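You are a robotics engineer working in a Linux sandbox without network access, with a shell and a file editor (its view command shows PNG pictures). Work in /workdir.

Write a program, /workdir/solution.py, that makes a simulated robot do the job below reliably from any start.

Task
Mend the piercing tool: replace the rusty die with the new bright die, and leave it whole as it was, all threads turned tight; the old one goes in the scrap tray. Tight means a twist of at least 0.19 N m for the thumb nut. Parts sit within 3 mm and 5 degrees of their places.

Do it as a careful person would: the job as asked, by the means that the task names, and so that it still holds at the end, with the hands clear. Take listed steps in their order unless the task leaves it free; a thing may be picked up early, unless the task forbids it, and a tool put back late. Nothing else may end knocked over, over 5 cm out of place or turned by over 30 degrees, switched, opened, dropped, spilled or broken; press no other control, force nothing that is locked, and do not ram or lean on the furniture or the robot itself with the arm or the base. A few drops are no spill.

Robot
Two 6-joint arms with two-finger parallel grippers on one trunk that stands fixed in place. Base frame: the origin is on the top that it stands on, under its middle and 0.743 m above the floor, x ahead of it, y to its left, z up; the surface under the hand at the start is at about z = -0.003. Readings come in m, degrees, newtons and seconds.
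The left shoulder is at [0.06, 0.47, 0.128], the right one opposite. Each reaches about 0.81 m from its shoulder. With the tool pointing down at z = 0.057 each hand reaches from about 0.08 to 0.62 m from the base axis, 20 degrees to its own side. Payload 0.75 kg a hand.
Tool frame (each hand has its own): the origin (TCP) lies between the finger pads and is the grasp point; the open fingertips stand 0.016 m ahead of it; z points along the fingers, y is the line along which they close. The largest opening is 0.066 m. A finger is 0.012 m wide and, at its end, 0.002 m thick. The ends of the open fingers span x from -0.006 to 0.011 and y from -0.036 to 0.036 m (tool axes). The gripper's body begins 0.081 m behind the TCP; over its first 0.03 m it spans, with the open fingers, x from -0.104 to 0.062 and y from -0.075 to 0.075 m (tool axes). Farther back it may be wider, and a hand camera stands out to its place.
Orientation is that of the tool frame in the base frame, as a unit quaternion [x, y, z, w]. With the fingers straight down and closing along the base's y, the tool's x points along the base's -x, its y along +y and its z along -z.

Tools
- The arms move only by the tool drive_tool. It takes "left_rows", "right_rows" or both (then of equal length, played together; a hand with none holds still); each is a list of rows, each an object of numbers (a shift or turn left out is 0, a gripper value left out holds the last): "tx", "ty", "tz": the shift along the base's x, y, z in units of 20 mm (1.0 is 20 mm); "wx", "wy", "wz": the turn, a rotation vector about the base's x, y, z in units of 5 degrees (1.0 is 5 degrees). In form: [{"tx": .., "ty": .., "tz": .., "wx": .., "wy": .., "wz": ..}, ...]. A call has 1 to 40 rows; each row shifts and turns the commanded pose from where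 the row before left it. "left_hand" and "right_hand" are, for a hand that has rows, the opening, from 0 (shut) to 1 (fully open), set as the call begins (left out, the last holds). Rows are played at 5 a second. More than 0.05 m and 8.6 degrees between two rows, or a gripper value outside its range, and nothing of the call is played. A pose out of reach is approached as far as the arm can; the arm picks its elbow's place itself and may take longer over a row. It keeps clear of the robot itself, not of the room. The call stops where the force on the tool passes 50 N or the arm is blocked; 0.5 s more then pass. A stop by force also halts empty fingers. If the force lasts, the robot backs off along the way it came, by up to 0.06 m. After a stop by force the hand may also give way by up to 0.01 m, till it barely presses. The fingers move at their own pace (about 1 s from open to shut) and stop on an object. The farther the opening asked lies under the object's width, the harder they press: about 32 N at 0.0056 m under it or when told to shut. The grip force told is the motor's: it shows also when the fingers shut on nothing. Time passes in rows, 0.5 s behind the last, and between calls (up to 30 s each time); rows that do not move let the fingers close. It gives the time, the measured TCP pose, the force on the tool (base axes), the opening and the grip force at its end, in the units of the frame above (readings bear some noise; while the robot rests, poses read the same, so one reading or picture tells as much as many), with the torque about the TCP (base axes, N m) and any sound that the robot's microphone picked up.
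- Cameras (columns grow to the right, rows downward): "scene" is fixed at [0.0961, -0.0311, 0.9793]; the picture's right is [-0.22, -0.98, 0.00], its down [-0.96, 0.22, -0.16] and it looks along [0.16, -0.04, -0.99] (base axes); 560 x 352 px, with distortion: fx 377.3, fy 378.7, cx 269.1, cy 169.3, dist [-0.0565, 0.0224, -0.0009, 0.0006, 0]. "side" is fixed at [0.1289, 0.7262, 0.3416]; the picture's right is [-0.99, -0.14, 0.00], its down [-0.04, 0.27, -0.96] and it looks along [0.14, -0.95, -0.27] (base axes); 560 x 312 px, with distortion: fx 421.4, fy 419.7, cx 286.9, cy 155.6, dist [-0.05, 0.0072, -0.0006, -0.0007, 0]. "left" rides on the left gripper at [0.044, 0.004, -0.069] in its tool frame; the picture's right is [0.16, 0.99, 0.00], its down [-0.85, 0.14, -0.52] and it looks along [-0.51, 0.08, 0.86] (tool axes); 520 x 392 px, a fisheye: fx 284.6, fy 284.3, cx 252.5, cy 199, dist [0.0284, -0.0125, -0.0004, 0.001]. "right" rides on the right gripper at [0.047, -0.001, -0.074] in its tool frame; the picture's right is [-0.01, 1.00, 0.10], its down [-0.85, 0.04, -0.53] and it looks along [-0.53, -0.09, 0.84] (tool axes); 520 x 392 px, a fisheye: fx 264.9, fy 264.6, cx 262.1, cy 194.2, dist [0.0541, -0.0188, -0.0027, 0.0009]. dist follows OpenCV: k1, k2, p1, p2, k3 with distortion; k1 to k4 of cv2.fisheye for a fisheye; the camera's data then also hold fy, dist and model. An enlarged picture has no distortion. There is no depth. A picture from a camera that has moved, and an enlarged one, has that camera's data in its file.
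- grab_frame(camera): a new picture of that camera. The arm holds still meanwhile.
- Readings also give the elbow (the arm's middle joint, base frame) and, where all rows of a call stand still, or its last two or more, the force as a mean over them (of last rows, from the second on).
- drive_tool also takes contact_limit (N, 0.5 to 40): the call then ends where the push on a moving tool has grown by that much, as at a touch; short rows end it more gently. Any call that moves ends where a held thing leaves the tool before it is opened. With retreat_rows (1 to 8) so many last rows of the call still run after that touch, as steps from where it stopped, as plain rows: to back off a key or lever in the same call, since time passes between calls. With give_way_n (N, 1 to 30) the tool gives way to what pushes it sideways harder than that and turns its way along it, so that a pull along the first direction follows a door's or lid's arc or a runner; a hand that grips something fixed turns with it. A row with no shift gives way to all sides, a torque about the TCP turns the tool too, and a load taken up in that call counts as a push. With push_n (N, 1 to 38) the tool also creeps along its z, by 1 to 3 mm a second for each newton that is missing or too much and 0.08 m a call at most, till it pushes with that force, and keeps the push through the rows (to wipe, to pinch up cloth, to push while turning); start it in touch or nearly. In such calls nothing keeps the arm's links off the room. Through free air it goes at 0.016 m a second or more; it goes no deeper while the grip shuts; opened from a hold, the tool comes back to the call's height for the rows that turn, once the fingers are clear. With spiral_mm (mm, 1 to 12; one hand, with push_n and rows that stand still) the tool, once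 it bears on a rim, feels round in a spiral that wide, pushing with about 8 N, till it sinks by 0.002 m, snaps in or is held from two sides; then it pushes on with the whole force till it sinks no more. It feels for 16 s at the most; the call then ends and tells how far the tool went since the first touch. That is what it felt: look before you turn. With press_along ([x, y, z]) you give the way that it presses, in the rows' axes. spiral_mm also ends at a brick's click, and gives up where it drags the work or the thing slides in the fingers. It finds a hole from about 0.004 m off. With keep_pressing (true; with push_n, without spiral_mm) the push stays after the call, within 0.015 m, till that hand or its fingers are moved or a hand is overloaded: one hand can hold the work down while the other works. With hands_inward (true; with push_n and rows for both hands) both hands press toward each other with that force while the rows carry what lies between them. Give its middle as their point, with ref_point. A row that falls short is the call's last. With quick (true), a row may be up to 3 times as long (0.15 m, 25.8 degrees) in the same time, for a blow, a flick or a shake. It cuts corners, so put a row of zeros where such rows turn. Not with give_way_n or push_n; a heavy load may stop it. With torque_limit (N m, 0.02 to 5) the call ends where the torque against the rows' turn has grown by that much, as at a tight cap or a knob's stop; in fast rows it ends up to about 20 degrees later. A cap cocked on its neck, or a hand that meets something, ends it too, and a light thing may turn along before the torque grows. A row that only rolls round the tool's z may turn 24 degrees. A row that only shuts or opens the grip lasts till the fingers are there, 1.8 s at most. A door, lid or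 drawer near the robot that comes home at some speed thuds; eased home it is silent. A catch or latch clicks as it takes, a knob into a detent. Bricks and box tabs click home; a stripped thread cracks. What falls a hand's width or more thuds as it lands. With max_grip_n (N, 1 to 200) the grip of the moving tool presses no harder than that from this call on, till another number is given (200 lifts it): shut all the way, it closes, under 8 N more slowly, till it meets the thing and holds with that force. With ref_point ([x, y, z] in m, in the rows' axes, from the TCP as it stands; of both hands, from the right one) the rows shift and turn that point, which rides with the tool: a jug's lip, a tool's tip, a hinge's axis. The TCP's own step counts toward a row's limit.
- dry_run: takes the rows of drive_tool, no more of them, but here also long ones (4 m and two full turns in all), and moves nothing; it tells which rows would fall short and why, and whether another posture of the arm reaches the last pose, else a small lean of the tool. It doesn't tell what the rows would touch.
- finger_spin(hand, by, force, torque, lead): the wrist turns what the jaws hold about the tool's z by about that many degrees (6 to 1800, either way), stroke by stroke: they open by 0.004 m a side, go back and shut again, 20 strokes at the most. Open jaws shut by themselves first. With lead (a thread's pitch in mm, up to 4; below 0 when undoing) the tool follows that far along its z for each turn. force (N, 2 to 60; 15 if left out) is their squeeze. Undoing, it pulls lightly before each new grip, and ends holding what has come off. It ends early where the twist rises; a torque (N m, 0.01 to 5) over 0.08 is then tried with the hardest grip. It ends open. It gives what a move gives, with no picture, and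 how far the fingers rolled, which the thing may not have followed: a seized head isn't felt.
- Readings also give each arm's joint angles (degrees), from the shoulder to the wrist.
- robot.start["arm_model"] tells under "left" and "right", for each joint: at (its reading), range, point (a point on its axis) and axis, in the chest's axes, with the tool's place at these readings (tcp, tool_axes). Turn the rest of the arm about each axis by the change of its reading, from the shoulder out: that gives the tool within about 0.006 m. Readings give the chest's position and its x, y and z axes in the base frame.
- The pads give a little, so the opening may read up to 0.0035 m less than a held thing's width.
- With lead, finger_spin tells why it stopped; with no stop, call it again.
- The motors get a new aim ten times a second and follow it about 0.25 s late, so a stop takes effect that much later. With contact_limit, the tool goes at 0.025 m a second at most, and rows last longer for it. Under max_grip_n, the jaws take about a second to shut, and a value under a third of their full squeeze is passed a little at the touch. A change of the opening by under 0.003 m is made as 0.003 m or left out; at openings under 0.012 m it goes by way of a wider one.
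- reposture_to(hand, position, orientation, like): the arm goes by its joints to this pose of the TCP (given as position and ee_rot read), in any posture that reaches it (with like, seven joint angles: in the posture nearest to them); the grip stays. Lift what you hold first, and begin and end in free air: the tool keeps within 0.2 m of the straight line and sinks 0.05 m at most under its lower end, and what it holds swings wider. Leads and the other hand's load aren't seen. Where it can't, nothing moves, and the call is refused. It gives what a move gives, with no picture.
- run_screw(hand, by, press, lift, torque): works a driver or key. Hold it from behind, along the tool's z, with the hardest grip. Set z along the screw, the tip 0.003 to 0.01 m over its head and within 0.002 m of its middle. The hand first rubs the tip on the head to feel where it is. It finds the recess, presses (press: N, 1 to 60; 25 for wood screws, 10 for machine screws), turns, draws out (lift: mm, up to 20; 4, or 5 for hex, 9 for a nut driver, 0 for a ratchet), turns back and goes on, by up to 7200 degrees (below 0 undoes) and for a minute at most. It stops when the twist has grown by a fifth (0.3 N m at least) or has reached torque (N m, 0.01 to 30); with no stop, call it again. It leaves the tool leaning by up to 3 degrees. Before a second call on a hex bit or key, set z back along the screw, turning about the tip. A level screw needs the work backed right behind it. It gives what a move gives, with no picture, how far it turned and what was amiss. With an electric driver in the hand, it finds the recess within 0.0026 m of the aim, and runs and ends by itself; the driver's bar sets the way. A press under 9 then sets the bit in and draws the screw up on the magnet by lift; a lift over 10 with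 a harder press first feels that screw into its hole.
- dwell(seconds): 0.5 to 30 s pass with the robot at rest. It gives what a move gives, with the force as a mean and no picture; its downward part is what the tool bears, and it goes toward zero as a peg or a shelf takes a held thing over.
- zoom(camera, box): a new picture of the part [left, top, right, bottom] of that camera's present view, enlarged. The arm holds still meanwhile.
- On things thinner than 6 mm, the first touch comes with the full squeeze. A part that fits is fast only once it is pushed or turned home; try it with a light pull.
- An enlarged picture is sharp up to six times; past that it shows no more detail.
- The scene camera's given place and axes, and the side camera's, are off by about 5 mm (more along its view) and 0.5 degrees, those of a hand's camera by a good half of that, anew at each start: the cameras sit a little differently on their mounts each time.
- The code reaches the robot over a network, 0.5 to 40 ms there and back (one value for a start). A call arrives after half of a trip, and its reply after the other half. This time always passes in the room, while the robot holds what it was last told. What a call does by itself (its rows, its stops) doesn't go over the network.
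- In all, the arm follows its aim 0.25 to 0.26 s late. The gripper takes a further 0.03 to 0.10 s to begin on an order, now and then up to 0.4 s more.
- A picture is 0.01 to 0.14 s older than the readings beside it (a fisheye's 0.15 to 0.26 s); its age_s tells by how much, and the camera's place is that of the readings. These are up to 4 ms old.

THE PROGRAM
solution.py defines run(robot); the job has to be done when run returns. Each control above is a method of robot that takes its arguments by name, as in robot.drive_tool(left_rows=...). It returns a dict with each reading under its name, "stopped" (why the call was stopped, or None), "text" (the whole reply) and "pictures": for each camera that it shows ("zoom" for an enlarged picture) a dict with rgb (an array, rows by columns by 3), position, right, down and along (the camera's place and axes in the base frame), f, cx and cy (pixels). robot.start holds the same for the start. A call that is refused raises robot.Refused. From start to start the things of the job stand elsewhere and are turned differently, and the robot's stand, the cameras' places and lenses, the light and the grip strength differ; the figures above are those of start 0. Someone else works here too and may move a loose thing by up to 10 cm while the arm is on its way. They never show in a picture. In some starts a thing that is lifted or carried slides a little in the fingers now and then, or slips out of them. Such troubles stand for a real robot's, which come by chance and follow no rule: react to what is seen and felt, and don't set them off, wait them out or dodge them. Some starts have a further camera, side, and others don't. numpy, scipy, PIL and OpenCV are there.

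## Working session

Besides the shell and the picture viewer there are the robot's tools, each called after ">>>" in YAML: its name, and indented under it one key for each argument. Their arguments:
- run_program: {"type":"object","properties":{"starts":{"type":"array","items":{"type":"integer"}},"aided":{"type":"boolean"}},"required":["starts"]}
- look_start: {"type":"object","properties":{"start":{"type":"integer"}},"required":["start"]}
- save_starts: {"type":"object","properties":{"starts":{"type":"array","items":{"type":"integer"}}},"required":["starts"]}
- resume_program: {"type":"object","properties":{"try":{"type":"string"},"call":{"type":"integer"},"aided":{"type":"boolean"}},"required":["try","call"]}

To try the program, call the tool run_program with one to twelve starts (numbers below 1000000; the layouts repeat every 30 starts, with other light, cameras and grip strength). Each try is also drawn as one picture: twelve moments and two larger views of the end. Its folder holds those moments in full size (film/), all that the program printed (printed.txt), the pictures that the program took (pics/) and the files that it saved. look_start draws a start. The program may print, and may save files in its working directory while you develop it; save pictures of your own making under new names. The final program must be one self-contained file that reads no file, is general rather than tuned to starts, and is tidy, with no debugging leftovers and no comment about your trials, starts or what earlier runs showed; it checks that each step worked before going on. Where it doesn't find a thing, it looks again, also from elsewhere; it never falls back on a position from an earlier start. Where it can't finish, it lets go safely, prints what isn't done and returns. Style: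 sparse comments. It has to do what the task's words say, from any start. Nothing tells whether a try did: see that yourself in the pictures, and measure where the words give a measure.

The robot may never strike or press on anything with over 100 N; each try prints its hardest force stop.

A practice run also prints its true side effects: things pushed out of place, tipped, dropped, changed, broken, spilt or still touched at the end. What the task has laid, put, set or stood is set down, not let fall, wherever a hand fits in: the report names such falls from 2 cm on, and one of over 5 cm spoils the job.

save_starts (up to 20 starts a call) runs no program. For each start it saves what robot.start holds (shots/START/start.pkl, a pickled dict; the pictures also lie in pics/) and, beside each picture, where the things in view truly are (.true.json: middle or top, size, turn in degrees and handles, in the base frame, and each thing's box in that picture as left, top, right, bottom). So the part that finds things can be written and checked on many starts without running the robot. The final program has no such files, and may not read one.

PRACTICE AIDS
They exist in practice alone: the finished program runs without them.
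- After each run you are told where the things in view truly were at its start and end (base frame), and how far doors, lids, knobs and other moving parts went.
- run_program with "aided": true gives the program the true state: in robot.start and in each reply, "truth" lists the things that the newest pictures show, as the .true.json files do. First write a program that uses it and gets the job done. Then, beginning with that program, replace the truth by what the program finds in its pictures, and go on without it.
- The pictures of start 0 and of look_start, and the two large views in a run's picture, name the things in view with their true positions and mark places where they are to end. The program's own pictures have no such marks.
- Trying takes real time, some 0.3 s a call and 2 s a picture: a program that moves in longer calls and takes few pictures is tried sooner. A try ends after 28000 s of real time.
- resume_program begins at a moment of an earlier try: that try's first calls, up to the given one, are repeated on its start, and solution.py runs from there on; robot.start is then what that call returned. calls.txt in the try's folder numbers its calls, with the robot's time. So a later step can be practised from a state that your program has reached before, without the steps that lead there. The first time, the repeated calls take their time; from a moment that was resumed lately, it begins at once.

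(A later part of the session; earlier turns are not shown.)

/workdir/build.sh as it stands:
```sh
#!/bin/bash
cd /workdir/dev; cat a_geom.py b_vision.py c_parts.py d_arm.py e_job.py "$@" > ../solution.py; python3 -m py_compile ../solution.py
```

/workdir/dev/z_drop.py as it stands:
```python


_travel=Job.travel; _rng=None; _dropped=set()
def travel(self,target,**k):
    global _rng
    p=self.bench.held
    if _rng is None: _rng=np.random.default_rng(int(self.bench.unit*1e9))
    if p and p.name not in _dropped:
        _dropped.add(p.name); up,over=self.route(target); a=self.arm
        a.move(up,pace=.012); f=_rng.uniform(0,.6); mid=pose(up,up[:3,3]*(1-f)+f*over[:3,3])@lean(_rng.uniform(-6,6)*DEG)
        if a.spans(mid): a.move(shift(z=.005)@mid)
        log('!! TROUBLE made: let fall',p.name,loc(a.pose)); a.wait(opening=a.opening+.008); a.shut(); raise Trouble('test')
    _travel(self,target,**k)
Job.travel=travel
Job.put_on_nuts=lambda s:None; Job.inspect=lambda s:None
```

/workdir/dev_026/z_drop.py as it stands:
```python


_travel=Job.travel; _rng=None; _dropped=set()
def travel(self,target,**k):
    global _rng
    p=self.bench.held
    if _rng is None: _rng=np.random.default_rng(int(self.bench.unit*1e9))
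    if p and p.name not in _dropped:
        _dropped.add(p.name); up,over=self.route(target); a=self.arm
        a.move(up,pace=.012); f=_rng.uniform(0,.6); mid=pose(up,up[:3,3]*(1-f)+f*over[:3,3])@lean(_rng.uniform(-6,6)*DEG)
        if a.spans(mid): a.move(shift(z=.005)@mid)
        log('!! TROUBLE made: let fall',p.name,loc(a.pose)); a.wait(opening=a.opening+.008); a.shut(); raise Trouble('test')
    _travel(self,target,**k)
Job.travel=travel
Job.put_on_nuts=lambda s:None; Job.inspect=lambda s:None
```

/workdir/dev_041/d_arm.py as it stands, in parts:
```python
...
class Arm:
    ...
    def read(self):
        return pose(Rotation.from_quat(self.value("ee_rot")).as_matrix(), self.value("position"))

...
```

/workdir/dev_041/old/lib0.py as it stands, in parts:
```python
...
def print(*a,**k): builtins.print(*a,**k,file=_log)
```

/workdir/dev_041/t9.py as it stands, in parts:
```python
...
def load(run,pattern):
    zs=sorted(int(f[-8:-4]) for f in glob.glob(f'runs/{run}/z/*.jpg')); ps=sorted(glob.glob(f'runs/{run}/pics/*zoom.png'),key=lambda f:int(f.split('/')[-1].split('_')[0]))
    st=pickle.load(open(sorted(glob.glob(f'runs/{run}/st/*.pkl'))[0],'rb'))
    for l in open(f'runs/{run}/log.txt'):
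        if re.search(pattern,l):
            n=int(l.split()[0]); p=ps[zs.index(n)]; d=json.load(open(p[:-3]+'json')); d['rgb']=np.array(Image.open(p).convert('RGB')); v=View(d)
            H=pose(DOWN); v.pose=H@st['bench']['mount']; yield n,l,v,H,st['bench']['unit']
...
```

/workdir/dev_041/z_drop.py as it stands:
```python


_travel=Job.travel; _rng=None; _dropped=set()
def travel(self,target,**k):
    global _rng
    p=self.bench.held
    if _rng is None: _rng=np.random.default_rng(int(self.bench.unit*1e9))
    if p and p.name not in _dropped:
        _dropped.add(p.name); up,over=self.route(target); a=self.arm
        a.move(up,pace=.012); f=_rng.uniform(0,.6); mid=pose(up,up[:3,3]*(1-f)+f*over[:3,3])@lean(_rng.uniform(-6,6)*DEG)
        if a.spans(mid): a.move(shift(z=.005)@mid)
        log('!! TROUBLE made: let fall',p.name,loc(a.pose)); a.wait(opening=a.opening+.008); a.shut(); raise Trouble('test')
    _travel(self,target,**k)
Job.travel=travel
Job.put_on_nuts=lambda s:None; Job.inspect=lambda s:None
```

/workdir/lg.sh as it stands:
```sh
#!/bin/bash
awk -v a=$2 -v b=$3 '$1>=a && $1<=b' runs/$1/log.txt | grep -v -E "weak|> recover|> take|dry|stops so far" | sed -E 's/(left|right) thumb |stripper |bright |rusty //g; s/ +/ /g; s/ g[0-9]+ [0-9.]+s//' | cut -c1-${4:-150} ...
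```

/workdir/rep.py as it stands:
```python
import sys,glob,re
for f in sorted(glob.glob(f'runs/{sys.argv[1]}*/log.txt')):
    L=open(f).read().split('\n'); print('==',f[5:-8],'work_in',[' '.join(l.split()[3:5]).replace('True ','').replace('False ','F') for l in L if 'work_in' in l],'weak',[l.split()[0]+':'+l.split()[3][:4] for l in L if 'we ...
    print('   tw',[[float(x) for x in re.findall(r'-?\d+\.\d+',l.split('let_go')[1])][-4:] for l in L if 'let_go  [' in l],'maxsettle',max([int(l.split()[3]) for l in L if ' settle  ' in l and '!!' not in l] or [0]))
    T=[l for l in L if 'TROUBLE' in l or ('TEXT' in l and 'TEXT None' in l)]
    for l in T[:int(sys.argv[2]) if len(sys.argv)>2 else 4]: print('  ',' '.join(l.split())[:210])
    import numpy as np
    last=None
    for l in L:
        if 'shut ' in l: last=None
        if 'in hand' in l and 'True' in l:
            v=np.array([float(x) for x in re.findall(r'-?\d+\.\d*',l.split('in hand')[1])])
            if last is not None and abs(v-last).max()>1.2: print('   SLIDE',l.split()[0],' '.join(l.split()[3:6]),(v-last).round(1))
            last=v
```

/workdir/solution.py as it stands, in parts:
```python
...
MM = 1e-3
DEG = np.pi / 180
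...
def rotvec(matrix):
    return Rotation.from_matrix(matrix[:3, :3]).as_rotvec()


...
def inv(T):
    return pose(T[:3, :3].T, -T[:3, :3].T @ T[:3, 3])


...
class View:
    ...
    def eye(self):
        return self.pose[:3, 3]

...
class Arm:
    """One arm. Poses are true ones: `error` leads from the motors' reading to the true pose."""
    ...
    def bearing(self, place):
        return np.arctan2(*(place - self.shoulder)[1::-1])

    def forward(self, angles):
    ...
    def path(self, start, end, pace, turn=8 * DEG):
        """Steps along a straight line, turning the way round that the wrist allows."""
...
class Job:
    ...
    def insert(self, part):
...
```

```bash
cd /workdir && ./build.sh && cp -r dev dev_042 && python3 rep.py 042 7 | sed 's/ weak \[.*\] F / F /' | cut -c1-200; echo; ./lg.sh 042_start1008 5 30 | grep -v weak | cut -c1-140 | head -12
```

```text
== 042_start1008 work_in ['6', '12'] F []
   tw [[0.35, 0.4, 0.44, 0.47], [0.29, 0.42, 0.42, 0.51]] maxsettle 11
   SLIDE 324 stripper plate True [ 0.4 -0.   3.3 -2.   0.3]
== 042_start238 work_in ['6', '13'] F [27.4]
   tw [[0.32, 0.37, 0.44, 0.46], [0.33, 0.44, 0.45, 0.48]] maxsettle 7
== 042_start240 work_in ['7', 'F24', '15'] F []
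   tw [[0.07, 0.14, 0.4, 0.46], [0.42, 0.42, 0.39, 0.49]] maxsettle 7
== 042_start252 work_in ['7', '26'] F []
   tw [[0.24, 0.26, 0.38, 0.45], [0.21, 0.34, 0.37, 0.47]] maxsettle 12
   SLIDE 624 right thumb nut [-1.4  0.   0.2 -0.4 -0.6]
== 042_start255 work_in ['7', '22'] F []
   tw [[0.08, 0.35, 0.39, 0.53], [0.26, 0.3, 0.35, 0.44]] maxsettle 15
   294 323 !! TROUBLE in settle : a move ended early (stopped in row 2 (right hand): the held thing left the tool; the commanded pose is now the measured one) | hand [-1.7 -0.2 88.3] yaw 180.0 tilt 17
   448 461 !! TROUBLE in start_thread left thumb nut : a move ended early (stopped in row 1 (right hand): the held thing left the tool; the commanded pose is now the measured one) | hand [ 0.5 51. 96.
== 042_start257 work_in ['5', '12'] F []
   tw [[0.08, 0.3, 0.36, 0.47], [0.43, 0.35, 0.45, 0.49]] maxsettle 13
== 042_start258 work_in ['6', '16'] F []
   tw [[0.33, 0.41, 0.42, 0.46], [0.41, 0.42, 0.43, 0.48]] maxsettle 10
== 042_start262 work_in ['6', '18'] F []
   tw [[0.3, 0.38, 0.43, 0.48], [0.36, 0.38, 0.44, 0.46]] maxsettle 7
== 042_start267 work_in ['7', '13'] F []
   tw [[0.36, 0.37, 0.46, 0.5], [0.35, 0.38, 0.42, 0.45]] maxsettle 17
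   324 362 !! TROUBLE in insert bright die : a move ended early (stopped in row 1 (right hand): the held thing left the tool; the commanded pose is now the measured one) | hand [ 80.4 -131.7 106.6] ya
   350 394 !! TROUBLE in insert bright die : a move ended early (stopped in row 5 (right hand): the held thing left the tool; the commanded pose is now the measured one) | hand [ 90.7 -136. 90.3] yaw 
   375 448 !! TROUBLE in settle : a move ended early (stopped in row 4 (right hand): the held thing left the tool; the commanded pose is now the measured one) | hand [-3.5 0.1 70.3] yaw 179.9 tilt 179
   571 629 !! TROUBLE in start_thread left thumb nut : the left thumb nut needs another grip | hand [ 2.6 51.4 69.9] yaw -180.0 tilt 172.8 w 0.0343
   SLIDE 461 stripper plate True [ 0.1  0.1  1.4 -0.6 -0.7]
   SLIDE 555 left thumb nut [ 4.3  0.   2.3 -7.3 -0.2]
== 042_start268 work_in ['6', 'F22', '13'] F []
   tw [[0.36, 0.33, 0.38, 0.44], [0.31, 0.36, 0.38, 0.42]] maxsettle 8
   SLIDE 191 stripper plate True [ 0.1 -0.   3.9 -2.1  0.2]
== 042_start298 work_in ['7', '18'] F [28.5]
   tw [[0.14, 0.35, 0.42, 0.48], [0.3, 0.35, 0.41, 0.49]] maxsettle 12
== 042_start362 work_in ['6', '12'] F []
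   tw [[0.13, 0.38, 0.38, 0.5], [0.27, 0.3, 0.35, 0.45]] maxsettle 9

 11 5 find die True 0.69/259 h1.00 [161.6 123.1 -0.7] yaw -74.7 tilt 1.5
 13 26 find_tray True [218.61 96.26 25. ] [160.26 115.71]
 14 26 find_drawings 7 [array([ 584., -276.]), array([ 585., -303.]), array([ 593., -161.]), array([ 594., -136.])] False
 17 30 calibrate 1.00/107 h1.00 [ 48.86 -1. -65.78]
 18 30 locate 0.97/365 h1.00 [11.69 4.22 -0.37 0.39 -0.52 -0.23]
 22 33 sight die True 0.74/243 h1.00 [160.1 122.1 0.5] yaw -74.8 tilt 0.6
 22 33 > unscrew nut
 25 39 locate 0.94/249 h1.00 [10.75 3.72 -0.04 0.39 -0.31 -0.2 ]
 26 39 sight nut True 0.92/451 h1.00 [-40.1 0. 48.4] yaw -2.0 tilt 0.2
 27 40 settle 1 [ 0.66 1.18 1.01 -0.03 0.23 -0.05]
 29 41 locate 0.91/248 h1.00 [10.42 3.82 0.04 0.42 -0.26 -0.16]
 30 41 sight nut True 0.90/446 h1.00 [-40.1 0. 48.4] yaw -2.0 tilt 0.2
```

```bash
cd /workdir && ./build.sh z_log.py z_drop.py
```

```text
(no output)
```

>>> run_program:
  starts: [1101,1104,1107,1110,1113,1116,1119,1122,1125,1128]
  aided: true

```text
start 1101: the program ran to its end; ended at 1097 s after 804 calls; force stops 0; side effects: none; picture: runs/043_start1101/film.png
truly, at the start (base frame, m): bright die middle [0.036, -0.178, 0.004], turned 27.0 degrees; stripper plate middle [0.203, -0.21, 0.038], turned -97.0 degrees; thumb nut middle [0.208, -0.17, 0.052], turned 176.0 degrees; thumb nut middle [0.198, -0.251, 0.051], turned -97.0 degrees; rusty die middle [0.203, -0.21, 0.022], turned -97.0 degrees; scrap tray top [0.268, 0.057, -0.001], turned -111.0 degrees; die bench bin middle [0.599, 0.324, 0.026], turned -52.0 degrees; tool leaflet middle [0.556, -0.243, 0.123], turned -97.0 degrees
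truly, at the end (base frame, m): bright die middle [0.203, -0.21, 0.022], turned -97.0 degrees; stripper plate middle [0.203, -0.211, 0.038], turned -97.0 degrees; thumb nut middle [0.256, -0.217, 0.027], turned -172.0 degrees; thumb nut middle [0.25, -0.248, 0.027], turned 64.0 degrees; rusty die middle [0.266, 0.054, 0.008], turned -111.0 degrees; scrap tray top [0.268, 0.057, -0.001], turned -111.0 degrees; tool leaflet middle [0.562, -0.242, 0.123], turned -96.0 degrees
Done: the bright die is fitted, both nuts are tight and the rusty die is in the scrap tray.

start 1104: the program ran to its end; ended at 1025 s after 796 calls; force stops 0; side effects: none; picture: runs/043_start1104/film.png
truly, at the start (base frame, m): bright die middle [0.378, -0.243, 0.002], turned -110.0 degrees; stripper plate middle [0.321, -0.123, 0.036], turned -91.0 degrees; thumb nut middle [0.322, -0.081, 0.051], turned -91.0 degrees; thumb nut middle [0.32, -0.166, 0.051], turned -91.0 degrees; rusty die middle [0.321, -0.123, 0.02], turned -91.0 degrees; scrap tray top [0.38, 0.126, -0.004], turned -67.0 degrees; scrap tray middle [0.38, 0.126, 0.006], turned -67.0 degrees; tool leaflet middle [0.614, -0.235, 0.122], turned -78.0 degrees
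truly, at the end (base frame, m): bright die middle [0.321, -0.123, 0.02], turned -91.0 degrees; stripper plate middle [0.321, -0.123, 0.036], turned -91.0 degrees; thumb nut middle [0.366, -0.096, 0.025], turned -105.0 degrees; thumb nut middle [0.376, -0.158, 0.025], turned -22.0 degrees; rusty die middle [0.375, 0.116, 0.005], turned -121.0 degrees; scrap tray top [0.38, 0.126, -0.004], turned -67.0 degrees; tool leaflet middle [0.614, -0.235, 0.122], turned -78.0 degrees
Done: the bright die is fitted, both nuts are tight and the rusty die is in the scrap tray.

start 1107: the program ran to its end; ended at 1016 s after 897 calls; force stops 0; side effects: none; picture: runs/043_start1107/film.png
truly, at the start (base frame, m): bright die middle [0.017, -0.134, 0.004], turned 149.0 degrees; stripper plate middle [0.154, -0.06, 0.037], turned -93.0 degrees; thumb nut middle [0.156, -0.02, 0.05], turned -93.0 degrees; thumb nut middle [0.152, -0.099, 0.052], turned -35.0 degrees; rusty die middle [0.154, -0.06, 0.022], turned -93.0 degrees; scrap tray top [0.179, 0.195, -0.001], turned -100.0 degrees; tool leaflet middle [0.351, -0.094, 0.118], turned -88.0 degrees; scrap tray middle [0.179, 0.195, 0.009], turned -100.0 degrees
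truly, at the end (base frame, m): bright die middle [0.154, -0.06, 0.022], turned -93.0 degrees; stripper plate middle [0.154, -0.059, 0.037], turned -93.0 degrees; thumb nut middle [0.204, -0.029, 0.026], turned 5.0 degrees; thumb nut middle [0.205, -0.061, 0.026], turned -86.0 degrees; rusty die middle [0.178, 0.187, 0.008], turned 81.0 degrees; scrap tray top [0.179, 0.195, -0.001], turned -100.0 degrees; die bench bin middle [0.52, 0.484, 0.024], turned -83.0 degrees; scrap tray middle [0.179, 0.195, 0.009], turned -100.0 degrees
Done: the bright die is fitted, both nuts are tight and the rusty die is in the scrap tray.

start 1110: the program ran to its end; ended at 1694 s after 639 calls; force stops 0; side effects: none; picture: runs/043_start1110/film.png
truly, at the start (base frame, m): bright die middle [0.409, -0.205, 0.006], turned 168.0 degrees; stripper plate middle [0.293, -0.108, 0.039], turned -94.0 degrees; thumb nut middle [0.296, -0.068, 0.052], turned -94.0 degrees; thumb nut middle [0.29, -0.147, 0.054], turned 5.0 degrees; rusty die middle [0.293, -0.108, 0.024], turned -94.0 degrees; scrap tray top [0.233, 0.076, 0.001], turned -131.0 degrees; scrap tray middle [0.233, 0.076, 0.012], turned -131.0 degrees; tool leaflet middle [0.607, -0.159, 0.138], turned -101.0 degrees
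truly, at the end (base frame, m): bright die middle [0.409, -0.205, 0.006], turned 168.0 degrees; stripper plate middle [0.293, -0.108, 0.039], turned -94.0 degrees; thumb nut middle [0.526, 0.017, 0.01], turned -13.0 degrees; thumb nut middle [0.29, -0.147, 0.054], turned 5.0 degrees; rusty die middle [0.293, -0.108, 0.024], turned -94.0 degrees; scrap tray top [0.233, 0.076, 0.001], turned -131.0 degrees
Stopped: the left thumb nut is nowhere to be seen. Not done: taking off the thumb nuts; lifting off the stripper plate; putting the rusty die in the scrap tray; fitting the bright die; putting back the stripper plate; tightening the thumb nuts; the last check.

start 1113: the program ran to its end; ended at 792 s after 665 calls; force stops 0; side effects: none; picture: runs/043_start1113/film.png
truly, at the start (base frame, m): bright die middle [0.203, -0.408, 0.005], turned 135.0 degrees; stripper plate middle [0.206, -0.084, 0.04], turned -87.0 degrees; thumb nut middle [0.203, -0.041, 0.054], turned -87.0 degrees; thumb nut middle [0.208, -0.126, 0.054], turned -87.0 degrees; rusty die middle [0.206, -0.084, 0.024], turned -87.0 degrees; scrap tray top [0.196, 0.193, -0.001], turned -83.0 degrees; die bench bin middle [0.523, 0.517, 0.027], turned -24.0 degrees; tool leaflet middle [0.46, -0.181, 0.119], turned -89.0 degrees; scrap tray middle [0.196, 0.193, 0.011], turned -83.0 degrees; boxed wall switch middle [0.77, 0.306, 0.091], turned 44.0 degrees; boxed wall switch middle [0.769, 0.307, 0.053], turned 41.0 degrees
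truly, at the end (base frame, m): bright die middle [0.206, -0.083, 0.024], turned -87.0 degrees; stripper plate middle [0.206, -0.083, 0.04], turned -86.0 degrees; thumb nut middle [0.26, -0.079, 0.028], turned -31.0 degrees; thumb nut middle [0.257, -0.115, 0.028], turned -81.0 degrees; rusty die middle [0.198, 0.213, 0.009], turned 80.0 degrees; scrap tray top [0.196, 0.194, -0.001], turned -83.0 degrees; scrap tray middle [0.196, 0.194, 0.011], turned -83.0 degrees; die bench bin middle [0.523, 0.517, 0.027], turned -24.0 degrees; tool leaflet middle [0.46, -0.181, 0.119], turned -89.0 degrees
Done: the bright die is fitted, both nuts are tight and the rusty die is in the scrap tray.

start 1116: the program ran to its end; ended at 912 s after 716 calls; force stops 0; side effects: none; picture: runs/043_start1116/film.png
truly, at the start (base frame, m): bright die middle [0.254, -0.463, 0.001], turned -16.0 degrees; stripper plate middle [0.306, -0.149, 0.034], turned -87.0 degrees; thumb nut middle [0.304, -0.109, 0.05], turned 131.0 degrees; thumb nut middle [0.308, -0.189, 0.05], turned 160.0 degrees; rusty die middle [0.306, -0.149, 0.019], turned -87.0 degrees; scrap tray top [0.286, 0.109, -0.004], turned -117.0 degrees; die bench bin middle [0.601, 0.475, 0.02], turned -89.0 degrees; tool leaflet middle [0.55, -0.177, 0.125], turned -75.0 degrees
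truly, at the end (base frame, m): bright die middle [0.254, -0.463, 0.001], turned -16.0 degrees; stripper plate middle [0.305, -0.149, 0.034], turned -87.0 degrees; thumb nut middle [0.359, -0.145, 0.023], turned -12.0 degrees; thumb nut middle [0.354, -0.182, 0.023], turned -105.0 degrees; rusty die middle [0.306, -0.149, 0.019], turned -87.0 degrees; scrap tray top [0.286, 0.109, -0.004], turned -117.0 degrees; die bench bin middle [0.601, 0.475, 0.02], turned -89.0 degrees; tool leaflet middle [0.55, -0.177, 0.125], turned -75.0 degrees; scrap tray middle [0.286, 0.109, 0.007], turned -117.0 degrees
Stopped: the hand does not get to its place. Not done: taking off the thumb nuts; lifting off the stripper plate; putting the rusty die in the scrap tray; fitting the bright die; putting back the stripper plate; tightening the thumb nuts; the last check.

start 1119: the program ran to its end; ended at 890 s after 693 calls; force stops 0; side effects: none; picture: runs/043_start1119/film.png
truly, at the start (base frame, m): bright die middle [0.263, -0.385, 0.012], turned -106.0 degrees; stripper plate middle [0.283, -0.133, 0.043], turned -91.0 degrees; thumb nut middle [0.284, -0.09, 0.057], turned -91.0 degrees; thumb nut middle [0.282, -0.175, 0.058], turned 2.0 degrees; rusty die middle [0.283, -0.133, 0.027], turned -91.0 degrees; scrap tray top [0.166, 0.046, 0.002], turned -95.0 degrees; tool leaflet middle [0.523, -0.233, 0.129], turned -98.0 degrees; die bench bin middle [0.623, 0.431, 0.027], turned -58.0 degrees
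truly, at the end (base frame, m): bright die middle [0.283, -0.133, 0.027], turned -91.0 degrees; stripper plate middle [0.283, -0.132, 0.043], turned -91.0 degrees; thumb nut middle [0.339, -0.133, 0.031], turned -101.0 degrees; thumb nut middle [0.333, -0.169, 0.031], turned 69.0 degrees; rusty die middle [0.16, 0.028, 0.012], turned 168.0 degrees; scrap tray top [0.166, 0.046, 0.002], turned -95.0 degrees; tool leaflet middle [0.523, -0.233, 0.129], turned -98.0 degrees
Done: the bright die is fitted, both nuts are tight and the rusty die is in the scrap tray.

start 1122: the program ran to its end; ended at 911 s after 795 calls; force stops 0; side effects: none; picture: runs/043_start1122/film.png
truly, at the start (base frame, m): bright die middle [0.014, -0.187, 0.007], turned -64.0 degrees; stripper plate middle [0.217, -0.074, 0.041], turned -88.0 degrees; thumb nut middle [0.215, -0.032, 0.057], turned -173.0 degrees; thumb nut middle [0.218, -0.116, 0.055], turned -88.0 degrees; rusty die middle [0.217, -0.074, 0.025], turned -88.0 degrees; scrap tray top [0.215, 0.169, 0.001], turned -67.0 degrees; scrap tray middle [0.215, 0.169, 0.011], turned -67.0 degrees; tool leaflet middle [0.57, -0.145, 0.134], turned -87.0 degrees
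truly, at the end (base frame, m): bright die middle [0.216, -0.074, 0.025], turned -88.0 degrees; stripper plate middle [0.217, -0.074, 0.041], turned -88.0 degrees; thumb nut middle [0.272, -0.07, 0.03], turned 7.0 degrees; thumb nut middle [0.268, -0.105, 0.03], turned -10.0 degrees; rusty die middle [0.231, 0.17, 0.01], turned 74.0 degrees; scrap tray top [0.23, 0.184, 0.001], turned -59.0 degrees; scrap tray middle [0.23, 0.184, 0.011], turned -59.0 degrees; die bench bin middle [0.535, 0.525, 0.026], turned -26.0 degrees
Done: the bright die is fitted, both nuts are tight and the rusty die is in the scrap tray.

start 1125: the program ran to its end; ended at 1041 s after 839 calls; force stops 0; side effects: none; picture: runs/043_start1125/film.png
truly, at the start (base frame, m): bright die middle [0.426, -0.286, 0.002], turned -58.0 degrees; stripper plate middle [0.32, -0.156, 0.036], turned -85.0 degrees; thumb nut middle [0.316, -0.115, 0.052], turned 33.0 degrees; thumb nut middle [0.323, -0.198, 0.052], turned 46.0 degrees; rusty die middle [0.32, -0.156, 0.021], turned -85.0 degrees; scrap tray top [0.197, 0.103, -0.004], turned -73.0 degrees; die bench bin middle [0.589, 0.476, 0.021], turned -61.0 degrees
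truly, at the end (base frame, m): 
Done: the bright die is fitted, both nuts are tight and the rusty die is in the scrap tray.

start 1128: the program ran to its end; ended at 1158 s after 508 calls; force stops 0; side effects: none; picture: runs/043_start1128/film.png
truly, at the start (base frame, m): bright die middle [0.44, -0.302, 0.004], turned -160.0 degrees; stripper plate middle [0.303, -0.151, 0.037], turned -85.0 degrees; thumb nut middle [0.299, -0.111, 0.052], turned -42.0 degrees; thumb nut middle [0.306, -0.191, 0.052], turned -18.0 degrees; rusty die middle [0.303, -0.151, 0.022], turned -85.0 degrees; scrap tray top [0.208, 0.095, -0.001], turned -98.0 degrees; die bench bin middle [0.611, 0.444, 0.023], turned -120.0 degrees; tool leaflet middle [0.603, -0.132, 0.136], turned -86.0 degrees
truly, at the end (base frame, m): bright die middle [0.44, -0.302, 0.004], turned -160.0 degrees; stripper plate middle [0.303, -0.151, 0.037], turned -85.0 degrees; thumb nut middle [0.516, 0.4, 0.008], turned 82.0 degrees; thumb nut middle [0.306, -0.191, 0.052], turned -18.0 degrees; rusty die middle [0.303, -0.151, 0.022], turned -85.0 degrees; scrap tray top [0.208, 0.095, -0.001], turned -98.0 degrees; die bench bin middle [0.611, 0.444, 0.023], turned -120.0 degrees
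Stopped: the left thumb nut is nowhere to be seen. Not done: taking off the thumb nuts; lifting off the stripper plate; putting the rusty die in the scrap tray; fitting the bright die; putting back the stripper plate; tightening the thumb nuts; the last check.
```

```bash
cd /workdir && ./build.sh; grep "TROUBLE" runs/043_start1116/log.txt | tr -s ' ' | cut -c1-170; echo; grep -v weak runs/043_start1116/log.txt | tr -s ' ' | tail -42 | head -36 | cut -c1-150; echo; grep -v weak runs/043_start1110/log.txt | grep -A12 "TROUBLE made" | tr -s ' ' | cut -c1-150 | head -16; grep find_drawings runs/043_start1110/log.txt | cut -c1-170; echo; grep -v weak runs/043_start1125/log.txt | tail -4 | tr -s ' '| cut -c1-150
```

```text
 87 100 !! TROUBLE made: let fall left thumb nut [-38.3 9.8 100.2] yaw -53.9 tilt 176.2
 90 102 !! TROUBLE in put_aside left thumb nut : test | hand [-37.5 10.1 100.8] yaw -53.8 tilt 175.8 w 0.0
 162 212 !! TROUBLE in settle : a move ended early (stopped in row 4 (right hand): the held thing left the tool; the commanded pose is now the measured one) | hand [ 86.2
 195 269 !! TROUBLE in take left thumb nut : the left thumb nut is not where it was | hand [ -86.3 -181.5 45.2] yaw 74.8 tilt 148.1 w 0.0499
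 232 317 !! TROUBLE in take left thumb nut : the left thumb nut is not where it was | hand [ -82.6 -185. 42.3] yaw 75.3 tilt 132.3 w 0.0499
 431 590 !! TROUBLE made: let fall right thumb nut [37.9 21.8 98.8] yaw -61.2 tilt 177.1
 434 593 !! TROUBLE in put_aside right thumb nut : test | hand [36.5 23.2 99.1] yaw -61.0 tilt 176.4 w 0.0
 461 639 !! TROUBLE in settle : a move ended early (stopped in row 1 (right hand): the held thing left the tool; the commanded pose is now the measured one) | hand [34.5 
 559 762 !! TROUBLE in settle : the hand does not get to its place | hand [ 98.1 -121.6 39.8] yaw -135.1 tilt 176.2 w 0.0387
 599 816 !! TROUBLE in settle : the hand does not get to its place | hand [32.2 50.8 78.2] yaw -179.7 tilt 179.0 w 0.0246
 613 825 !! TROUBLE in settle : the hand does not get to its place | hand [31.6 50.4 77.9] yaw -179.3 tilt 178.7 w 0.0246
 627 835 !! TROUBLE in settle : the hand does not get to its place | hand [30.9 50.4 77.1] yaw -179.7 tilt 179.3 w 0.0246
 641 845 !! TROUBLE in settle : the hand does not get to its place | hand [30.6 50.5 78.1] yaw -179.9 tilt 179.1 w 0.0244
 655 855 !! TROUBLE in settle : the hand does not get to its place | hand [30.8 50.8 78.3] yaw -180.0 tilt 179.1 w 0.0244
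 669 864 !! TROUBLE in settle : the hand does not get to its place | hand [32.6 49. 78. ] yaw -179.4 tilt 178.4 w 0.0244
 683 874 !! TROUBLE in settle : the hand does not get to its place | hand [32.6 49.7 79.1] yaw -179.7 tilt 178.3 w 0.0244
 697 884 !! TROUBLE in settle : the hand does not get to its place | hand [32.6 49. 77.5] yaw -179.7 tilt 178.1 w 0.0244
 710 893 !! TROUBLE in settle : the hand does not get to its place | hand [33. 49.4 78.3] yaw -179.8 tilt 178.5 w 0.0244

 632 838 choose right thumb nut [33.1 48. 43. ] yaw -180.0 tilt 179.9 open 35
 635 840 locate 0.91/282 h1.00 g1 0.1s [ 5.22 -3.33 2.97 -0.28 -2.32 6.42]
 636 840 sight right thumb nut True 0.90/370 h0.82 g5 0.3s [30.1 51.9 84.9] yaw -46.0 tilt 0.4 in hand [-0.01 0.03 20.86] [-0.14 0.02]
 641 845 !! TROUBLE in settle : the hand does not get to its place | hand [30.6 50.5 78.1] yaw -179.9 tilt 179.1 w 0.0244
 641 845 > recover 
 643 847 > put_aside right thumb nut
 645 848 sight right thumb nut True 0.90/362 h0.85 g5 0.4s [28.8 52.5 82.7] yaw -45.9 tilt 1.4 in hand [-0.02 0.05 20.83] [-0.09 0.01]
 646 848 choose right thumb nut [33.1 48.1 43. ] yaw -180.0 tilt 179.9 open 34
 649 849 locate 0.92/281 h1.00 g1 0.1s [ 4.98 -3.45 3.16 -0.26 -2.33 6.53]
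 650 849 sight right thumb nut True 0.91/363 h0.86 g5 0.2s [30.4 51. 84.5] yaw -46.1 tilt 0.3 in hand [-0.03 0.02 20.87] [-0.11 0.05]
 655 855 !! TROUBLE in settle : the hand does not get to its place | hand [30.8 50.8 78.3] yaw -180.0 tilt 179.1 w 0.0244
 655 855 > recover 
 657 857 > put_aside right thumb nut
 659 858 sight right thumb nut True 0.88/362 h0.86 g5 0.2s [29.4 53.6 80.7] yaw -47.9 tilt 3.1 in hand [ 0.22 -0.02 22.45] [-2.15 0.15]
 660 858 choose right thumb nut [33.6 48. 44.6] yaw -180.0 tilt 177.8 open 34
 663 859 locate 0.93/292 h1.00 g1 0.1s [ 4.87 -3.71 2.98 -0.27 -2.53 6.4 ]
 664 859 sight right thumb nut True 0.90/364 h0.89 g5 0.3s [29.4 50.9 83.5] yaw -48.2 tilt 0.5 in hand [ 0.25 -0.01 22.38] [-2.19 0.19]
 669 864 !! TROUBLE in settle : the hand does not get to its place | hand [32.6 49. 78. ] yaw -179.4 tilt 178.4 w 0.0244
 669 864 > recover 
 671 866 > put_aside right thumb nut
 673 867 sight right thumb nut True 0.89/371 h0.88 g5 0.4s [30. 51.9 83.9] yaw -47.6 tilt 1.4 in hand [ 0.25 -0.01 22.38] [-2.19 0.19]
 674 867 choose right thumb nut [33.6 48.1 44.5] yaw -180.0 tilt 177.8 open 34
 677 869 locate 0.91/288 h1.00 g1 0.1s [ 5.23 -3.74 2.75 -0.28 -2.48 6.38]
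 678 869 sight right thumb nut True 0.90/365 h0.91 g5 0.2s [30.9 51.2 83.9] yaw -47.9 tilt 0.1 in hand [ 0.25 -0.01 22.38] [-2.21 0.21]
 683 874 !! TROUBLE in settle : the hand does not get to its place | hand [32.6 49.7 79.1] yaw -179.7 tilt 178.3 w 0.0244
 683 874 > recover 
 685 876 > put_aside right thumb nut
 687 877 sight right thumb nut True 0.90/369 h0.91 g5 0.2s [30. 52. 82.7] yaw -47.9 tilt 1.4 in hand [ 0.23 -0.03 22.45] [-2.22 0.18]
 688 877 choose right thumb nut [33.6 48. 44.6] yaw -180.0 tilt 177.8 open 34
 691 879 locate 0.91/292 h1.00 g1 0.1s [ 5.29 -3.57 2.91 -0.23 -2.49 6.43]
 692 879 sight right thumb nut True 0.89/366 h0.89 g5 0.3s [29.8 50.8 84.7] yaw -48.1 tilt 0.2 in hand [ 0.24 -0.02 22.39] [-2.19 0.21]
 697 884 !! TROUBLE in settle : the hand does not get to its place | hand [32.6 49. 77.5] yaw -179.7 tilt 178.1 w 0.0244
 697 884 > withdraw 
 697 884 > put_aside right thumb nut
 699 884 sight right thumb nut True 0.90/367 h0.92 g5 0.2s [32.3 48.5 55.9] yaw -48.0 tilt 1.4 in hand [ 0.21 -0.03 22.36] [-2.05 0.27]
 700 884 choose right thumb nut [33.6 48.1 44.5] yaw -180.0 tilt 177.9 open 34

 119 141 !! TROUBLE made: let fall left thumb nut [-41.8 3.5 101.5] yaw -47.4 tilt 176.7
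 122 145 shut 2 0.0 25.7
 122 145 !! TROUBLE in put_aside left thumb nut : test | hand [-41.8 3.8 101.4] yaw -47.3 tilt 176.5 w 0.0
 122 145 > recover 
 125 148 > take left thumb nut
 132 154 find left thumb nut False 0.06/100 h0.67 g5 0.2s [-42.2 4. 81.3] yaw -23.2 tilt 3.4
 136 171 find left thumb nut True 0.81/407 h0.90 g5 0.6s [-134.1 218.4 18.7] yaw -7.9 tilt 89.7
 140 195 sight left thumb nut False 0.00/0 h0.00 g20 0.3s [-134.1 218.4 18.7] yaw -7.9 tilt 89.7
 146 199 find left thumb nut False 0.03/460 h0.06 g5 0.3s [-42.2 4. 81.3] yaw -23.2 tilt 3.4
 154 218 find left thumb nut False 0.13/406 h1.00 g5 0.3s [-42.2 4. 81.3] yaw -23.2 tilt 3.4
 160 257 find left thumb nut True 0.81/495 h0.90 g5 0.7s [-134.5 219.9 13. ] yaw -8.3 tilt 89.9
 164 278 sight left thumb nut False 0.00/0 h0.00 g20 0.2s [-134.5 219.9 13. ] yaw -8.3 tilt 89.9
 169 281 find left thumb nut False 0.92/451 h1.00 g5 0.4s [-42.2 4. 81.3] yaw -23.2 tilt 3.4
  10    11   find_drawings  8 [array([ 540., -334.]), array([ 545., -308.]), array([ 550., -281.]), array([ 598., -140.])] False

 835 1035 sight stripper plate True 0.98/188 h0.97 g3 0.1s [-0.3 0.1 35.6] yaw -0.3 tilt 0.4
 835 1035 > withdraw 
 837 1038 let_go 
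 839 1041 END real 1199.734288930893 cpu 174.29141844
```

```bash
cd /workdir && cat mv.py | head -12; python3 mv.py 043_start1116 586 613 | cut -c1-220; ./lg.sh 043_start1116 548 600 | grep -v weak | cut -c1-150;  ./lg.sh 043_start1116 700 720 | grep -v weak | cut -c1-150
```

```text
import sys,numpy as np
np.set_printoptions(precision=2,suppress=True,linewidth=200,sign=' ')
M=np.loadtxt(f'runs/{sys.argv[1]}/moves.txt'); a,b=int(sys.argv[2]),int(sys.argv[3])
for m in M[(M[:,0]>=a)&(M[:,0]<=b)]:
    bf,w,ai,af,sg=m[2:32].reshape(5,6)
    print(int(m[0]),int(m[1]),'miss',m[32:38].round(1),'F',m[38:41],*(('trav',af-bf,'lag',ai-af,'sag',sg) if len(sys.argv)>4 else ()))
586 0 miss [ 0.   0.7 -1.3 -0.4  0.2 -0. ] F [-0.8 -0.2 -4.2]
590 1 miss [ 3.9  4.3 -4.5 -0.2 -0.4 -0.7] F [ 0.4 -0.1 -2.3]
591 1 miss [-5.6 10.1 -5.7 -3.1  1.  -0.6] F [-4.6 -3.6 -1.6]
595 1 miss [ 3.9  1.5  8.5 -0.7 -0.3  0.5] F [ 3.7  4.2 -1. ]
596 1 miss [ 2.9  2.3  8.3 -0.5 -0.   0.3] F [ 3.4  3.4 -1.5]
597 1 miss [ 3.2  2.2  9.7  0.   0.  -0. ] F [ 3.9  4.3 -1.7]
598 1 miss [ 2.1  1.6  9.8 -0.2  0.1  0.1] F [ 0.8  0.2  0.1]
599 0 miss [ 0.6 -0.6  5.8 -0.8  0.2  0.2] F [-1.3 -2.  -1.6]
601 1 miss [ 3.4  2.   7.  -0.7  0.1  0.2] F [ 0.1 -0.1 -3.9]
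605 1 miss [ 4.3  2.6  9.9 -0.4 -0.2  0.1] F [ 4.1  4.2 -0.4]
609 1 miss [ 2.8  3.3 14.5  0.2 -0.2  0.3] F [ 1.   1.7  1.6]
610 1 miss [ 2.6  2.  11.6  0.1 -0.2  0.2] F [ 0.3  0.1  1.2]
611 1 miss [ 1.3  2.2  8.2 -0.2  0.4 -0. ] F [-1.  -0.1  0.8]
612 1 miss [ 1.4  0.6  7.8 -0.6  0.3  0.4] F [ 0.1  0.   1.2]
613 0 miss [ 0.9  1.   7.6 -0.5  0.4  0.2] F [-1.1 -1.5 -3.3]
 559 762 !! TROUBLE in settle : the hand does not get to its place | hand [ 98.1 -121.6 39.8] yaw -135.1 tilt 176.2 w 0.0387
 566 771 find nut True 0.98/407 h1.00 [ 85.2 -113.9 -5.7] yaw -133.3 tilt 9.5
 567 771 choose nut [ 85.1 -117.3 14.3] yaw 89.6 tilt 170.5 open 38
 570 785 sight nut True 0.90/453 h1.00 [ 91.2 -113.9 -3.8] yaw -134.7 tilt 2.0
 571 785 choose nut [ 90.9 -114.5 16.5] yaw 90.0 tilt 178.0 open 38
 574 787 sight nut True 0.89/452 h1.00 [ 90.2 -114.8 -2.4] yaw -134.7 tilt 2.2
 576 791 settle 2 [-0.9 -0.87 -0.63 -0.38 -0.03 0.33]
 578 792 sight nut True 0.92/448 h1.00 [ 90. -115.8 -2.2] yaw -135.0 tilt 2.7
 582 796 settle 4 [-0.21 -0.55 0.99 0.1 -0.09 0. ]
 584 798 shut 2 0.0246 33.9
 586 800 lift 8.7 of 10.0 [-0.8 -0.2 -4.2]
 586 800 > put_aside nut
 588 800 sight nut True 0.92/371 h1.00 [ 90.1 -116. 6.8] yaw -135.9 tilt 2.7 in hand [-0. 0.04 20.78] [-0.01 0.04]
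 589 800 choose nut [33. 48.1 42.9] yaw 180.0 tilt 180.0 open 35
 593 811 locate 0.88/281 h1.00 [ 5.01 -3.53 2.23 0. -2.14 6.33]
 594 811 sight nut True 0.94/371 h1.00 [21.3 42.3 76.1] yaw -45.8 tilt 4.4 in hand [-0.04 0.02 20.87] [-0.03 0.03]
 599 816 !! TROUBLE in settle : the hand does not get to its place | hand [32.2 50.8 78.2] yaw -179.7 tilt 179.0 w 0.0246

 700 884 choose nut [33.6 48.1 44.5] yaw -180.0 tilt 177.9 open 34
 704 887 locate 0.90/286 h1.00 [ 5.17 -3.81 2.87 -0.31 -2.51 6.5 ]
 705 887 sight nut True 0.89/371 h0.91 [30.8 51.6 83.9] yaw -48.0 tilt 0.1 in hand [ 0.24 -0.01 22.38] [-2.16 0.19]
 710 893 !! TROUBLE in settle : the hand does not get to its place | hand [33. 49.4 78.3] yaw -179.8 tilt 178.5 w 0.0244
 713 895 lower 3 [ 0.4 0.3 67.67 -0.44 0.37 -0. ] [-0.9 -2.1 1.1]
 715 898 let_go 
 716 912 END real 1137.198874950409 cpu 192.898850632
```

```bash
cd /workdir && python3 - <<'E'
import numpy as np,glob
np.set_printoptions(precision=1,suppress=True,linewidth=200,sign=' ')
M=np.loadtxt('runs/043_start1116/moves.txt')
for n in (60,155,168,200,300,430,458,465,480,520,545,555,558,575,590,591,595,596,597,598,609,612):
    m=M[M[:,0]>=n][0]; bf,w,ai,af,sg=m[2:32].reshape(5,6); print(int(m[0]),'q',af.round(0),'lag',ai-af,'sag',sg,'miss',af-w)
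mx=[]
for f in sorted(glob.glob('runs/04*/moves.txt')+glob.glob('runs/03[58]*/moves.txt')):
    M=np.loadtxt(f); mx.append((round(abs(M[:,26:32]).max(),1),f[5:-10],open(f[:-9]+'log.txt').read().count('TEXT stopped')))
print([(float(a),b,c) for a,b,c in sorted(mx)[::-1][:14]], np.median([m[0] for m in mx]))
E
grep "TEXT" runs/043_start1116/log.txt | tr -s ' ' | cut -c1-260
```

```text
63 q [  54.   21.   92.    3.   68.  160.] lag [ 0.3 -1.2  0.4 -0.  -0.4  0.2] sag [ 0.  -0.5 -0.1 -0.1 -0.7  0.4] miss [-0.   0.2 -0.1  0.1 -0.2  0.4]
157 q [ 34.  -7. 154.  65.  35.  66.] lag [ 0.6  0.7 -0.4  3.1 -1.  -2.9] sag [ 0.6  1.2 -0.   3.2 -1.  -2.9] miss [-0.   0.  -0.  -0.   0.1  0.2]
180 q [ 97.  20.  92. -25.  84. 121.] lag [ 0.7  0.5 -0.8 -0.4 -0.7  0.6] sag [ 0.4  0.1  0.4 -0.  -0.9 -0.1] miss [ 0.   0.1  0.8  0.2 -0.3 -0.5]
201 q [ 80.   8.  93.   3.  80.   5.] lag [ 0.2  0.  -0.3 -0.  -1.  -0.3] sag [ 0.3 -0.2 -0.4 -0.4 -0.6  0.4] miss [-0.2 -0.8  0.3 -0.2  0.3  0.5]
300 q [ 56.  -5. 134.   3.  53. 124.] lag [ 0.9  0.5  1.   0.2 -1.9  0.1] sag [ 0.4 -0.3  0.7  0.2 -1.5 -0. ] miss [-0.2 -0.3  0.1  0.1  0.3  0.1]
430 q [  47.    9.  107.    2.   67. -159.] lag [ 0.4 -1.6  0.5  0.  -1.  -0.1] sag [ 0.5 -1.1  1.4 -0.1 -1.6  0.1] miss [ 0.1 -0.1  0.6 -0.2 -0.5  0.4]
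458 q [  35.   15.  110.   27.   52.   97.] lag [ 0.5  0.4  1.9  0.4 -1.3 -1.3] sag [ 0.4 -0.3  1.5  0.5 -1.7 -1.1] miss [-0.  -0.2 -0.   0.2 -0.2 -0. ]
465 q [  35.   15.  110.   26.   53.   98.] lag [ 0.6 -0.9  1.6  0.1 -1.6 -0.8] sag [ 0.4  0.   2.1  0.3 -1.7 -1.1] miss [-0.   0.4  0.1  0.1  0.1 -0. ]
480 q [  69.   20.  115.  -13.   80. -112.] lag [ 0.5  0.8  3.1  1.5 -5.   0.9] sag [ 0.4 -0.3  2.8  1.4 -4.   0.8] miss [-0.  -0.6 -0.  -0.   0.9 -0. ]
520 q [ 71.  26. 110. -15.  87. 159.] lag [ 0.9  1.8  2.3  1.2 -2.7  1.7] sag [ 0.7  0.9  1.9  1.4 -2.2  1.2] miss [ 0.  -0.3  0.   0.   0.4 -0.2]
545 q [ 58.  -4. 135.   2.  51. -76.] lag [ 0.4 -0.2  4.5  0.9 -5.8 -0. ] sag [ 0.7 -0.9  4.   1.  -4.  -0.1] miss [ 0.  -0.1 -0.1 -0.   1.7  0.1]
555 q [ 58.  -4. 135.   2.  52. -76.] lag [ 0.6 -1.   4.5  1.3 -6.  -0.5] sag [ 0.8 -0.9  4.   1.  -4.  -0.1] miss [ 0.   0.  -0.1 -0.1  1.9  0.2]
558 q [ 58.  -4. 135.   2.  52. -75.] lag [ 1.1 -0.6  4.4  0.7 -6.1  0.4] sag [ 0.8 -0.9  4.   0.6 -4.   0.5] miss [-0.  -0.1 -0.1 -0.3  1.9  0.4]
575 q [ 57.  -4. 135.   2.  51.  58.] lag [ 2.8  1.1  3.3 -1.9 -3.9  3.2] sag [ 2.3 -0.2  3.2 -1.7 -3.   3. ] miss [-0.2 -0.7  0.3  0.   0.7 -0.4]
590 q [ 58. -10. 128.   1.  64.  61.] lag [ 2.3 -1.   2.8 -1.5 -2.8  2.8] sag [ 2.4  1.1  2.6 -1.8 -3.9  3.5] miss [ 0.1  1.5 -0.6 -0.4 -0.9  0.9]
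591 q [ 44.  19.  91.   2.  76. -43.] lag [ 0.  -2.5  5.7 -0.3 -6.  -0.2] sag [ 2.4 -0.3  3.2 -1.6 -3.   3. ] miss [ 2.1  2.8 -2.9 -1.1  3.   3. ]
595 q [ 43.  18.  97.   1.  66. -44.] lag [ 0.1 -3.5  6.4 -0.4 -6.3  0.1] sag [ 0.5 -2.8  3.9 -1.  -3.9  0.4] miss [ 0.1  0.1 -2.  -0.8  2.2 -0. ]
596 q [ 43.  18.  97.   1.  66. -44.] lag [ 0.  -3.6  6.4 -0.1 -6.3  0.5] sag [ 0.5 -2.9  4.  -0.6 -4.   0.4] miss [ 0.1  0.1 -2.  -0.4  2.2  0. ]
597 q [ 43.  18.  97.   2.  66. -44.] lag [ 0.2 -3.4  6.2 -0.2 -6.1  0.2] sag [ 0.4 -3.   4.  -0.4 -4.   0.4] miss [-0.1 -0.2 -1.8 -0.   2.   0. ]
598 q [ 43.  18.  97.   2.  66. -44.] lag [ 0.7 -2.1  6.1 -0.2 -6.3  0.3] sag [ 0.4 -2.9  4.  -0.4 -4.   0.4] miss [ 0.  -0.2 -1.7 -0.1  2.2  0. ]
609 q [ 43.  17.  97.   2.  66. -45.] lag [ 0.1 -2.   6.5 -0.2 -6.6  0.1] sag [ 0.5 -3.2  4.  -0.5 -4.   0.3] miss [ 0.1 -0.6 -2.1 -0.1  2.5 -0. ]
612 q [ 43.  18.  98.   2.  66. -45.] lag [ 0.3 -2.4  6.  -0.4 -6.4  0.2] sag [ 0.4 -2.6  4.  -0.5 -4.   0.3] miss [ 0.  -0.  -1.6 -0.2  2.3 -0.2]
[(10.5, '035_start190', 1), (7.3, '042_start240', 0), (4.9, '038_start1009', 0), (4.5, '035_start1062', 1), (4.1, '043_start1104', 0), (4.0, '043_start1122', 0), (4.0, '043_start1116', 2), (4.0, '043_start1101', 4), (4.0, '038_start1010', 1), (4.0, '038_start1000', 0), (3.9, '040_start230', 0), (3.8, '038_start1002', 0), (3.7, '038_start1006', 4), (3.6, '042_start255', 2)] 2.6500000000000004
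 162 210 !! TEXT stopped in row 4 (right hand): the held thing left the tool; the commanded pose is now the measured one ['stopped in row 4 (right hand): the held thing left the tool; the commanded pose is now the measured one']
 461 638 !! TEXT stopped in row 1 (right hand): the held thing left the tool; the commanded pose is now the measured one ['stopped in row 1 (right hand): the held thing left the tool; the commanded pose is now the measured one']
```

```bash
cd /workdir && cat > dev/t34.py <<'E'
import sys,glob,pickle,re
sys.path.insert(0,'/workdir')
from solution import *
np.set_printoptions(precision=1,suppress=True,linewidth=200,sign=' ')
class R: start=pickle.load(open(sorted(glob.glob('/workdir/shots/*/start.pkl'))[0],'rb'))
A=Arm(R,'right')
def seg(M):
    X=[];Y=[];P=[]
    for m in M:
        bf,w,ai,af,sg=m[2:32].reshape(5,6)*DEG
        Ta,Tr=A.forward(ai)[0],A.forward(af)[0]; b=A.bearing(Tr[:3,3]); p=np.array([-np.sin(b),np.cos(b),0])
        X.append(np.c_[np.eye(3),Tr[:3,:3].T@p]); Y.append(rotvec(inv(Tr)@Ta)/DEG); P.append((Ta-Tr)[:3,3]/MM)
    X=np.vstack(X);Y=np.concatenate(Y); return np.linalg.lstsq(X,Y,rcond=None)[0],np.median(P,0),np.linalg.svd(X)[1][-1]
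for f in sorted(sum((glob.glob(f'runs/{r}*/moves.txt') for r in sys.argv[1:]),[])):
    L=[l for l in open(f[:-9]+'log.txt') if 'TEXT stopped' in l or ('TEXT' in l and 'out of reach' in l)]
    if not L: continue
    M=np.loadtxt(f); M=M[M[:,1]==1]; cuts=[0]+[int(l.split()[0]) for l in L]+[9999]; out=[]
    for k,(a,b) in enumerate(zip(cuts,cuts[1:])):
        S=M[(M[:,0]>a)&(M[:,0]<b)]
        if len(S)>25:
            x,p,c=seg(S)
            if c>3: out.append(f'#{k} d{x[:3]} s{x[3]:.1f} p{p.round(0)}')
    print(f[5:-10],' | '.join(out))
E
python3 dev/t34.py 035 038 040 042 043
```

```text
035_start1021 #0 d[ 0.  -0.  -0.1] s-1.1 p[ 2.  3. -1.] | #1 d[-0.1 -0.2 -0.2] s-1.4 p[ 1.  3.  1.]
035_start1022 #0 d[-0.   0.1  0. ] s-1.6 p[ 2.  4.  4.] | #1 d[-0.2 -0.1  0.3] s-1.5 p[ 2.  8.  2.]
035_start1028 #0 d[ 0.  -0.1 -0.2] s-1.6 p[ 2.  4.  4.] | #1 d[ 0.5 -0.4 -0.6] s-1.6 p[ 2.  4.  1.]
035_start1062 #0 d[ 0.  -0.1  0.1] s-1.6 p[ 1.  3.  3.] | #1 d[ 0.1 -0.5 -0.1] s-1.5 p[-2.  6.  6.]
035_start1096 #0 d[-0.2 -0.1 -0. ] s-1.3 p[ 0.  2.  2.] | #1 d[ 0.3 -0.4 -0.3] s-1.3 p[ 3.  3.  3.]
035_start190 #0 d[-0.   0.2 -0.1] s-1.5 p[ 2.  5.  4.] | #1 d[ 0.1 -0.   0.2] s-1.7 p[ 2.  5.  6.]
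038_start1006 #0 d[ 0.1 -0.   0. ] s-1.3 p[ 2.  3.  4.] | #1 d[ 0.6  0.3  0.4] s-1.1 p[ 4.  3.  1.] | #2 d[ 0.7  0.3  0.2] s-1.2 p[ 6.  5.  3.] | #4 d[ 1.2 -0.3  0.3] s-1.2 p[ 6.  6.  3.]
038_start1009 #0 d[-0.1 -0.1 -0. ] s-1.6 p[ 4.  4.  2.] | #2 d[ 0.7  0.3  0.8] s-1.4 p[12.  9. -1.]
038_start1010 #0 d[-0.   0.1 -0.1] s-1.5 p[ 0.  5.  3.] | #1 d[ 0.1  1.3  0.3] s-1.2 p[ 1.  8.  4.] | #26 d[-0.4  0.6 -0.2] s-1.8 p[  0.  10.  13.]
040_start227 #1 d[-0.1 -0.7 -0.1] s-1.4 p[ 3.  6.  5.] | #2 d[-0.1 -0.7 -0.1] s-1.4 p[ 2.  8.  8.]
042_start255 #0 d[-0.1 -0.2  0.2] s-1.5 p[ 5.  4.  3.] | #2 d[ 1.  -0.3  1.5] s-1.5 p[ 10.   5.  14.]
042_start267 #0 d[-0.1  0.   0. ] s-1.5 p[ 1.  3.  3.] | #3 d[-0.1 -0.6 -0.2] s-1.6 p[  1.   5.  12.]
043_start1101 #0 d[-0.1 -0.   0. ] s-1.2 p[ 3.  0.  2.] | #2 d[ 0.1 -0.5 -1.2] s-1.2 p[ 6.  0.  5.] | #3 d[ 0.5 -1.2 -0.6] s-1.0 p[ 5. -1.  7.] | #4 d[ 0.5 -1.8 -0.5] s-1.4 p[ 6.  0.  9.]
043_start1116 #0 d[-0.1 -0.1  0.1] s-1.3 p[ 2.  3.  2.] | #1 d[ 0.  -0.  -0.4] s-1.2 p[-2.  2. -1.] | #2 d[ 1.3 -0.9 -0. ] s-1.0 p[ -9.  -6. -14.]
043_start1119 #0 d[-0.1  0.  -0.2] s-1.4 p[ 1.  2.  3.]
043_start1125 #0 d[-0.2 -0.1  0.7] s-1.3 p[ 5.  6.  2.] | #1 d[ 0.3 -0.9  0.8] s-1.5 p[  3.  10.   3.]
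043_start1128 #0 d[-0.1  0.1 -0.2] s-1.3 p[ 4.  3.  2.]
```

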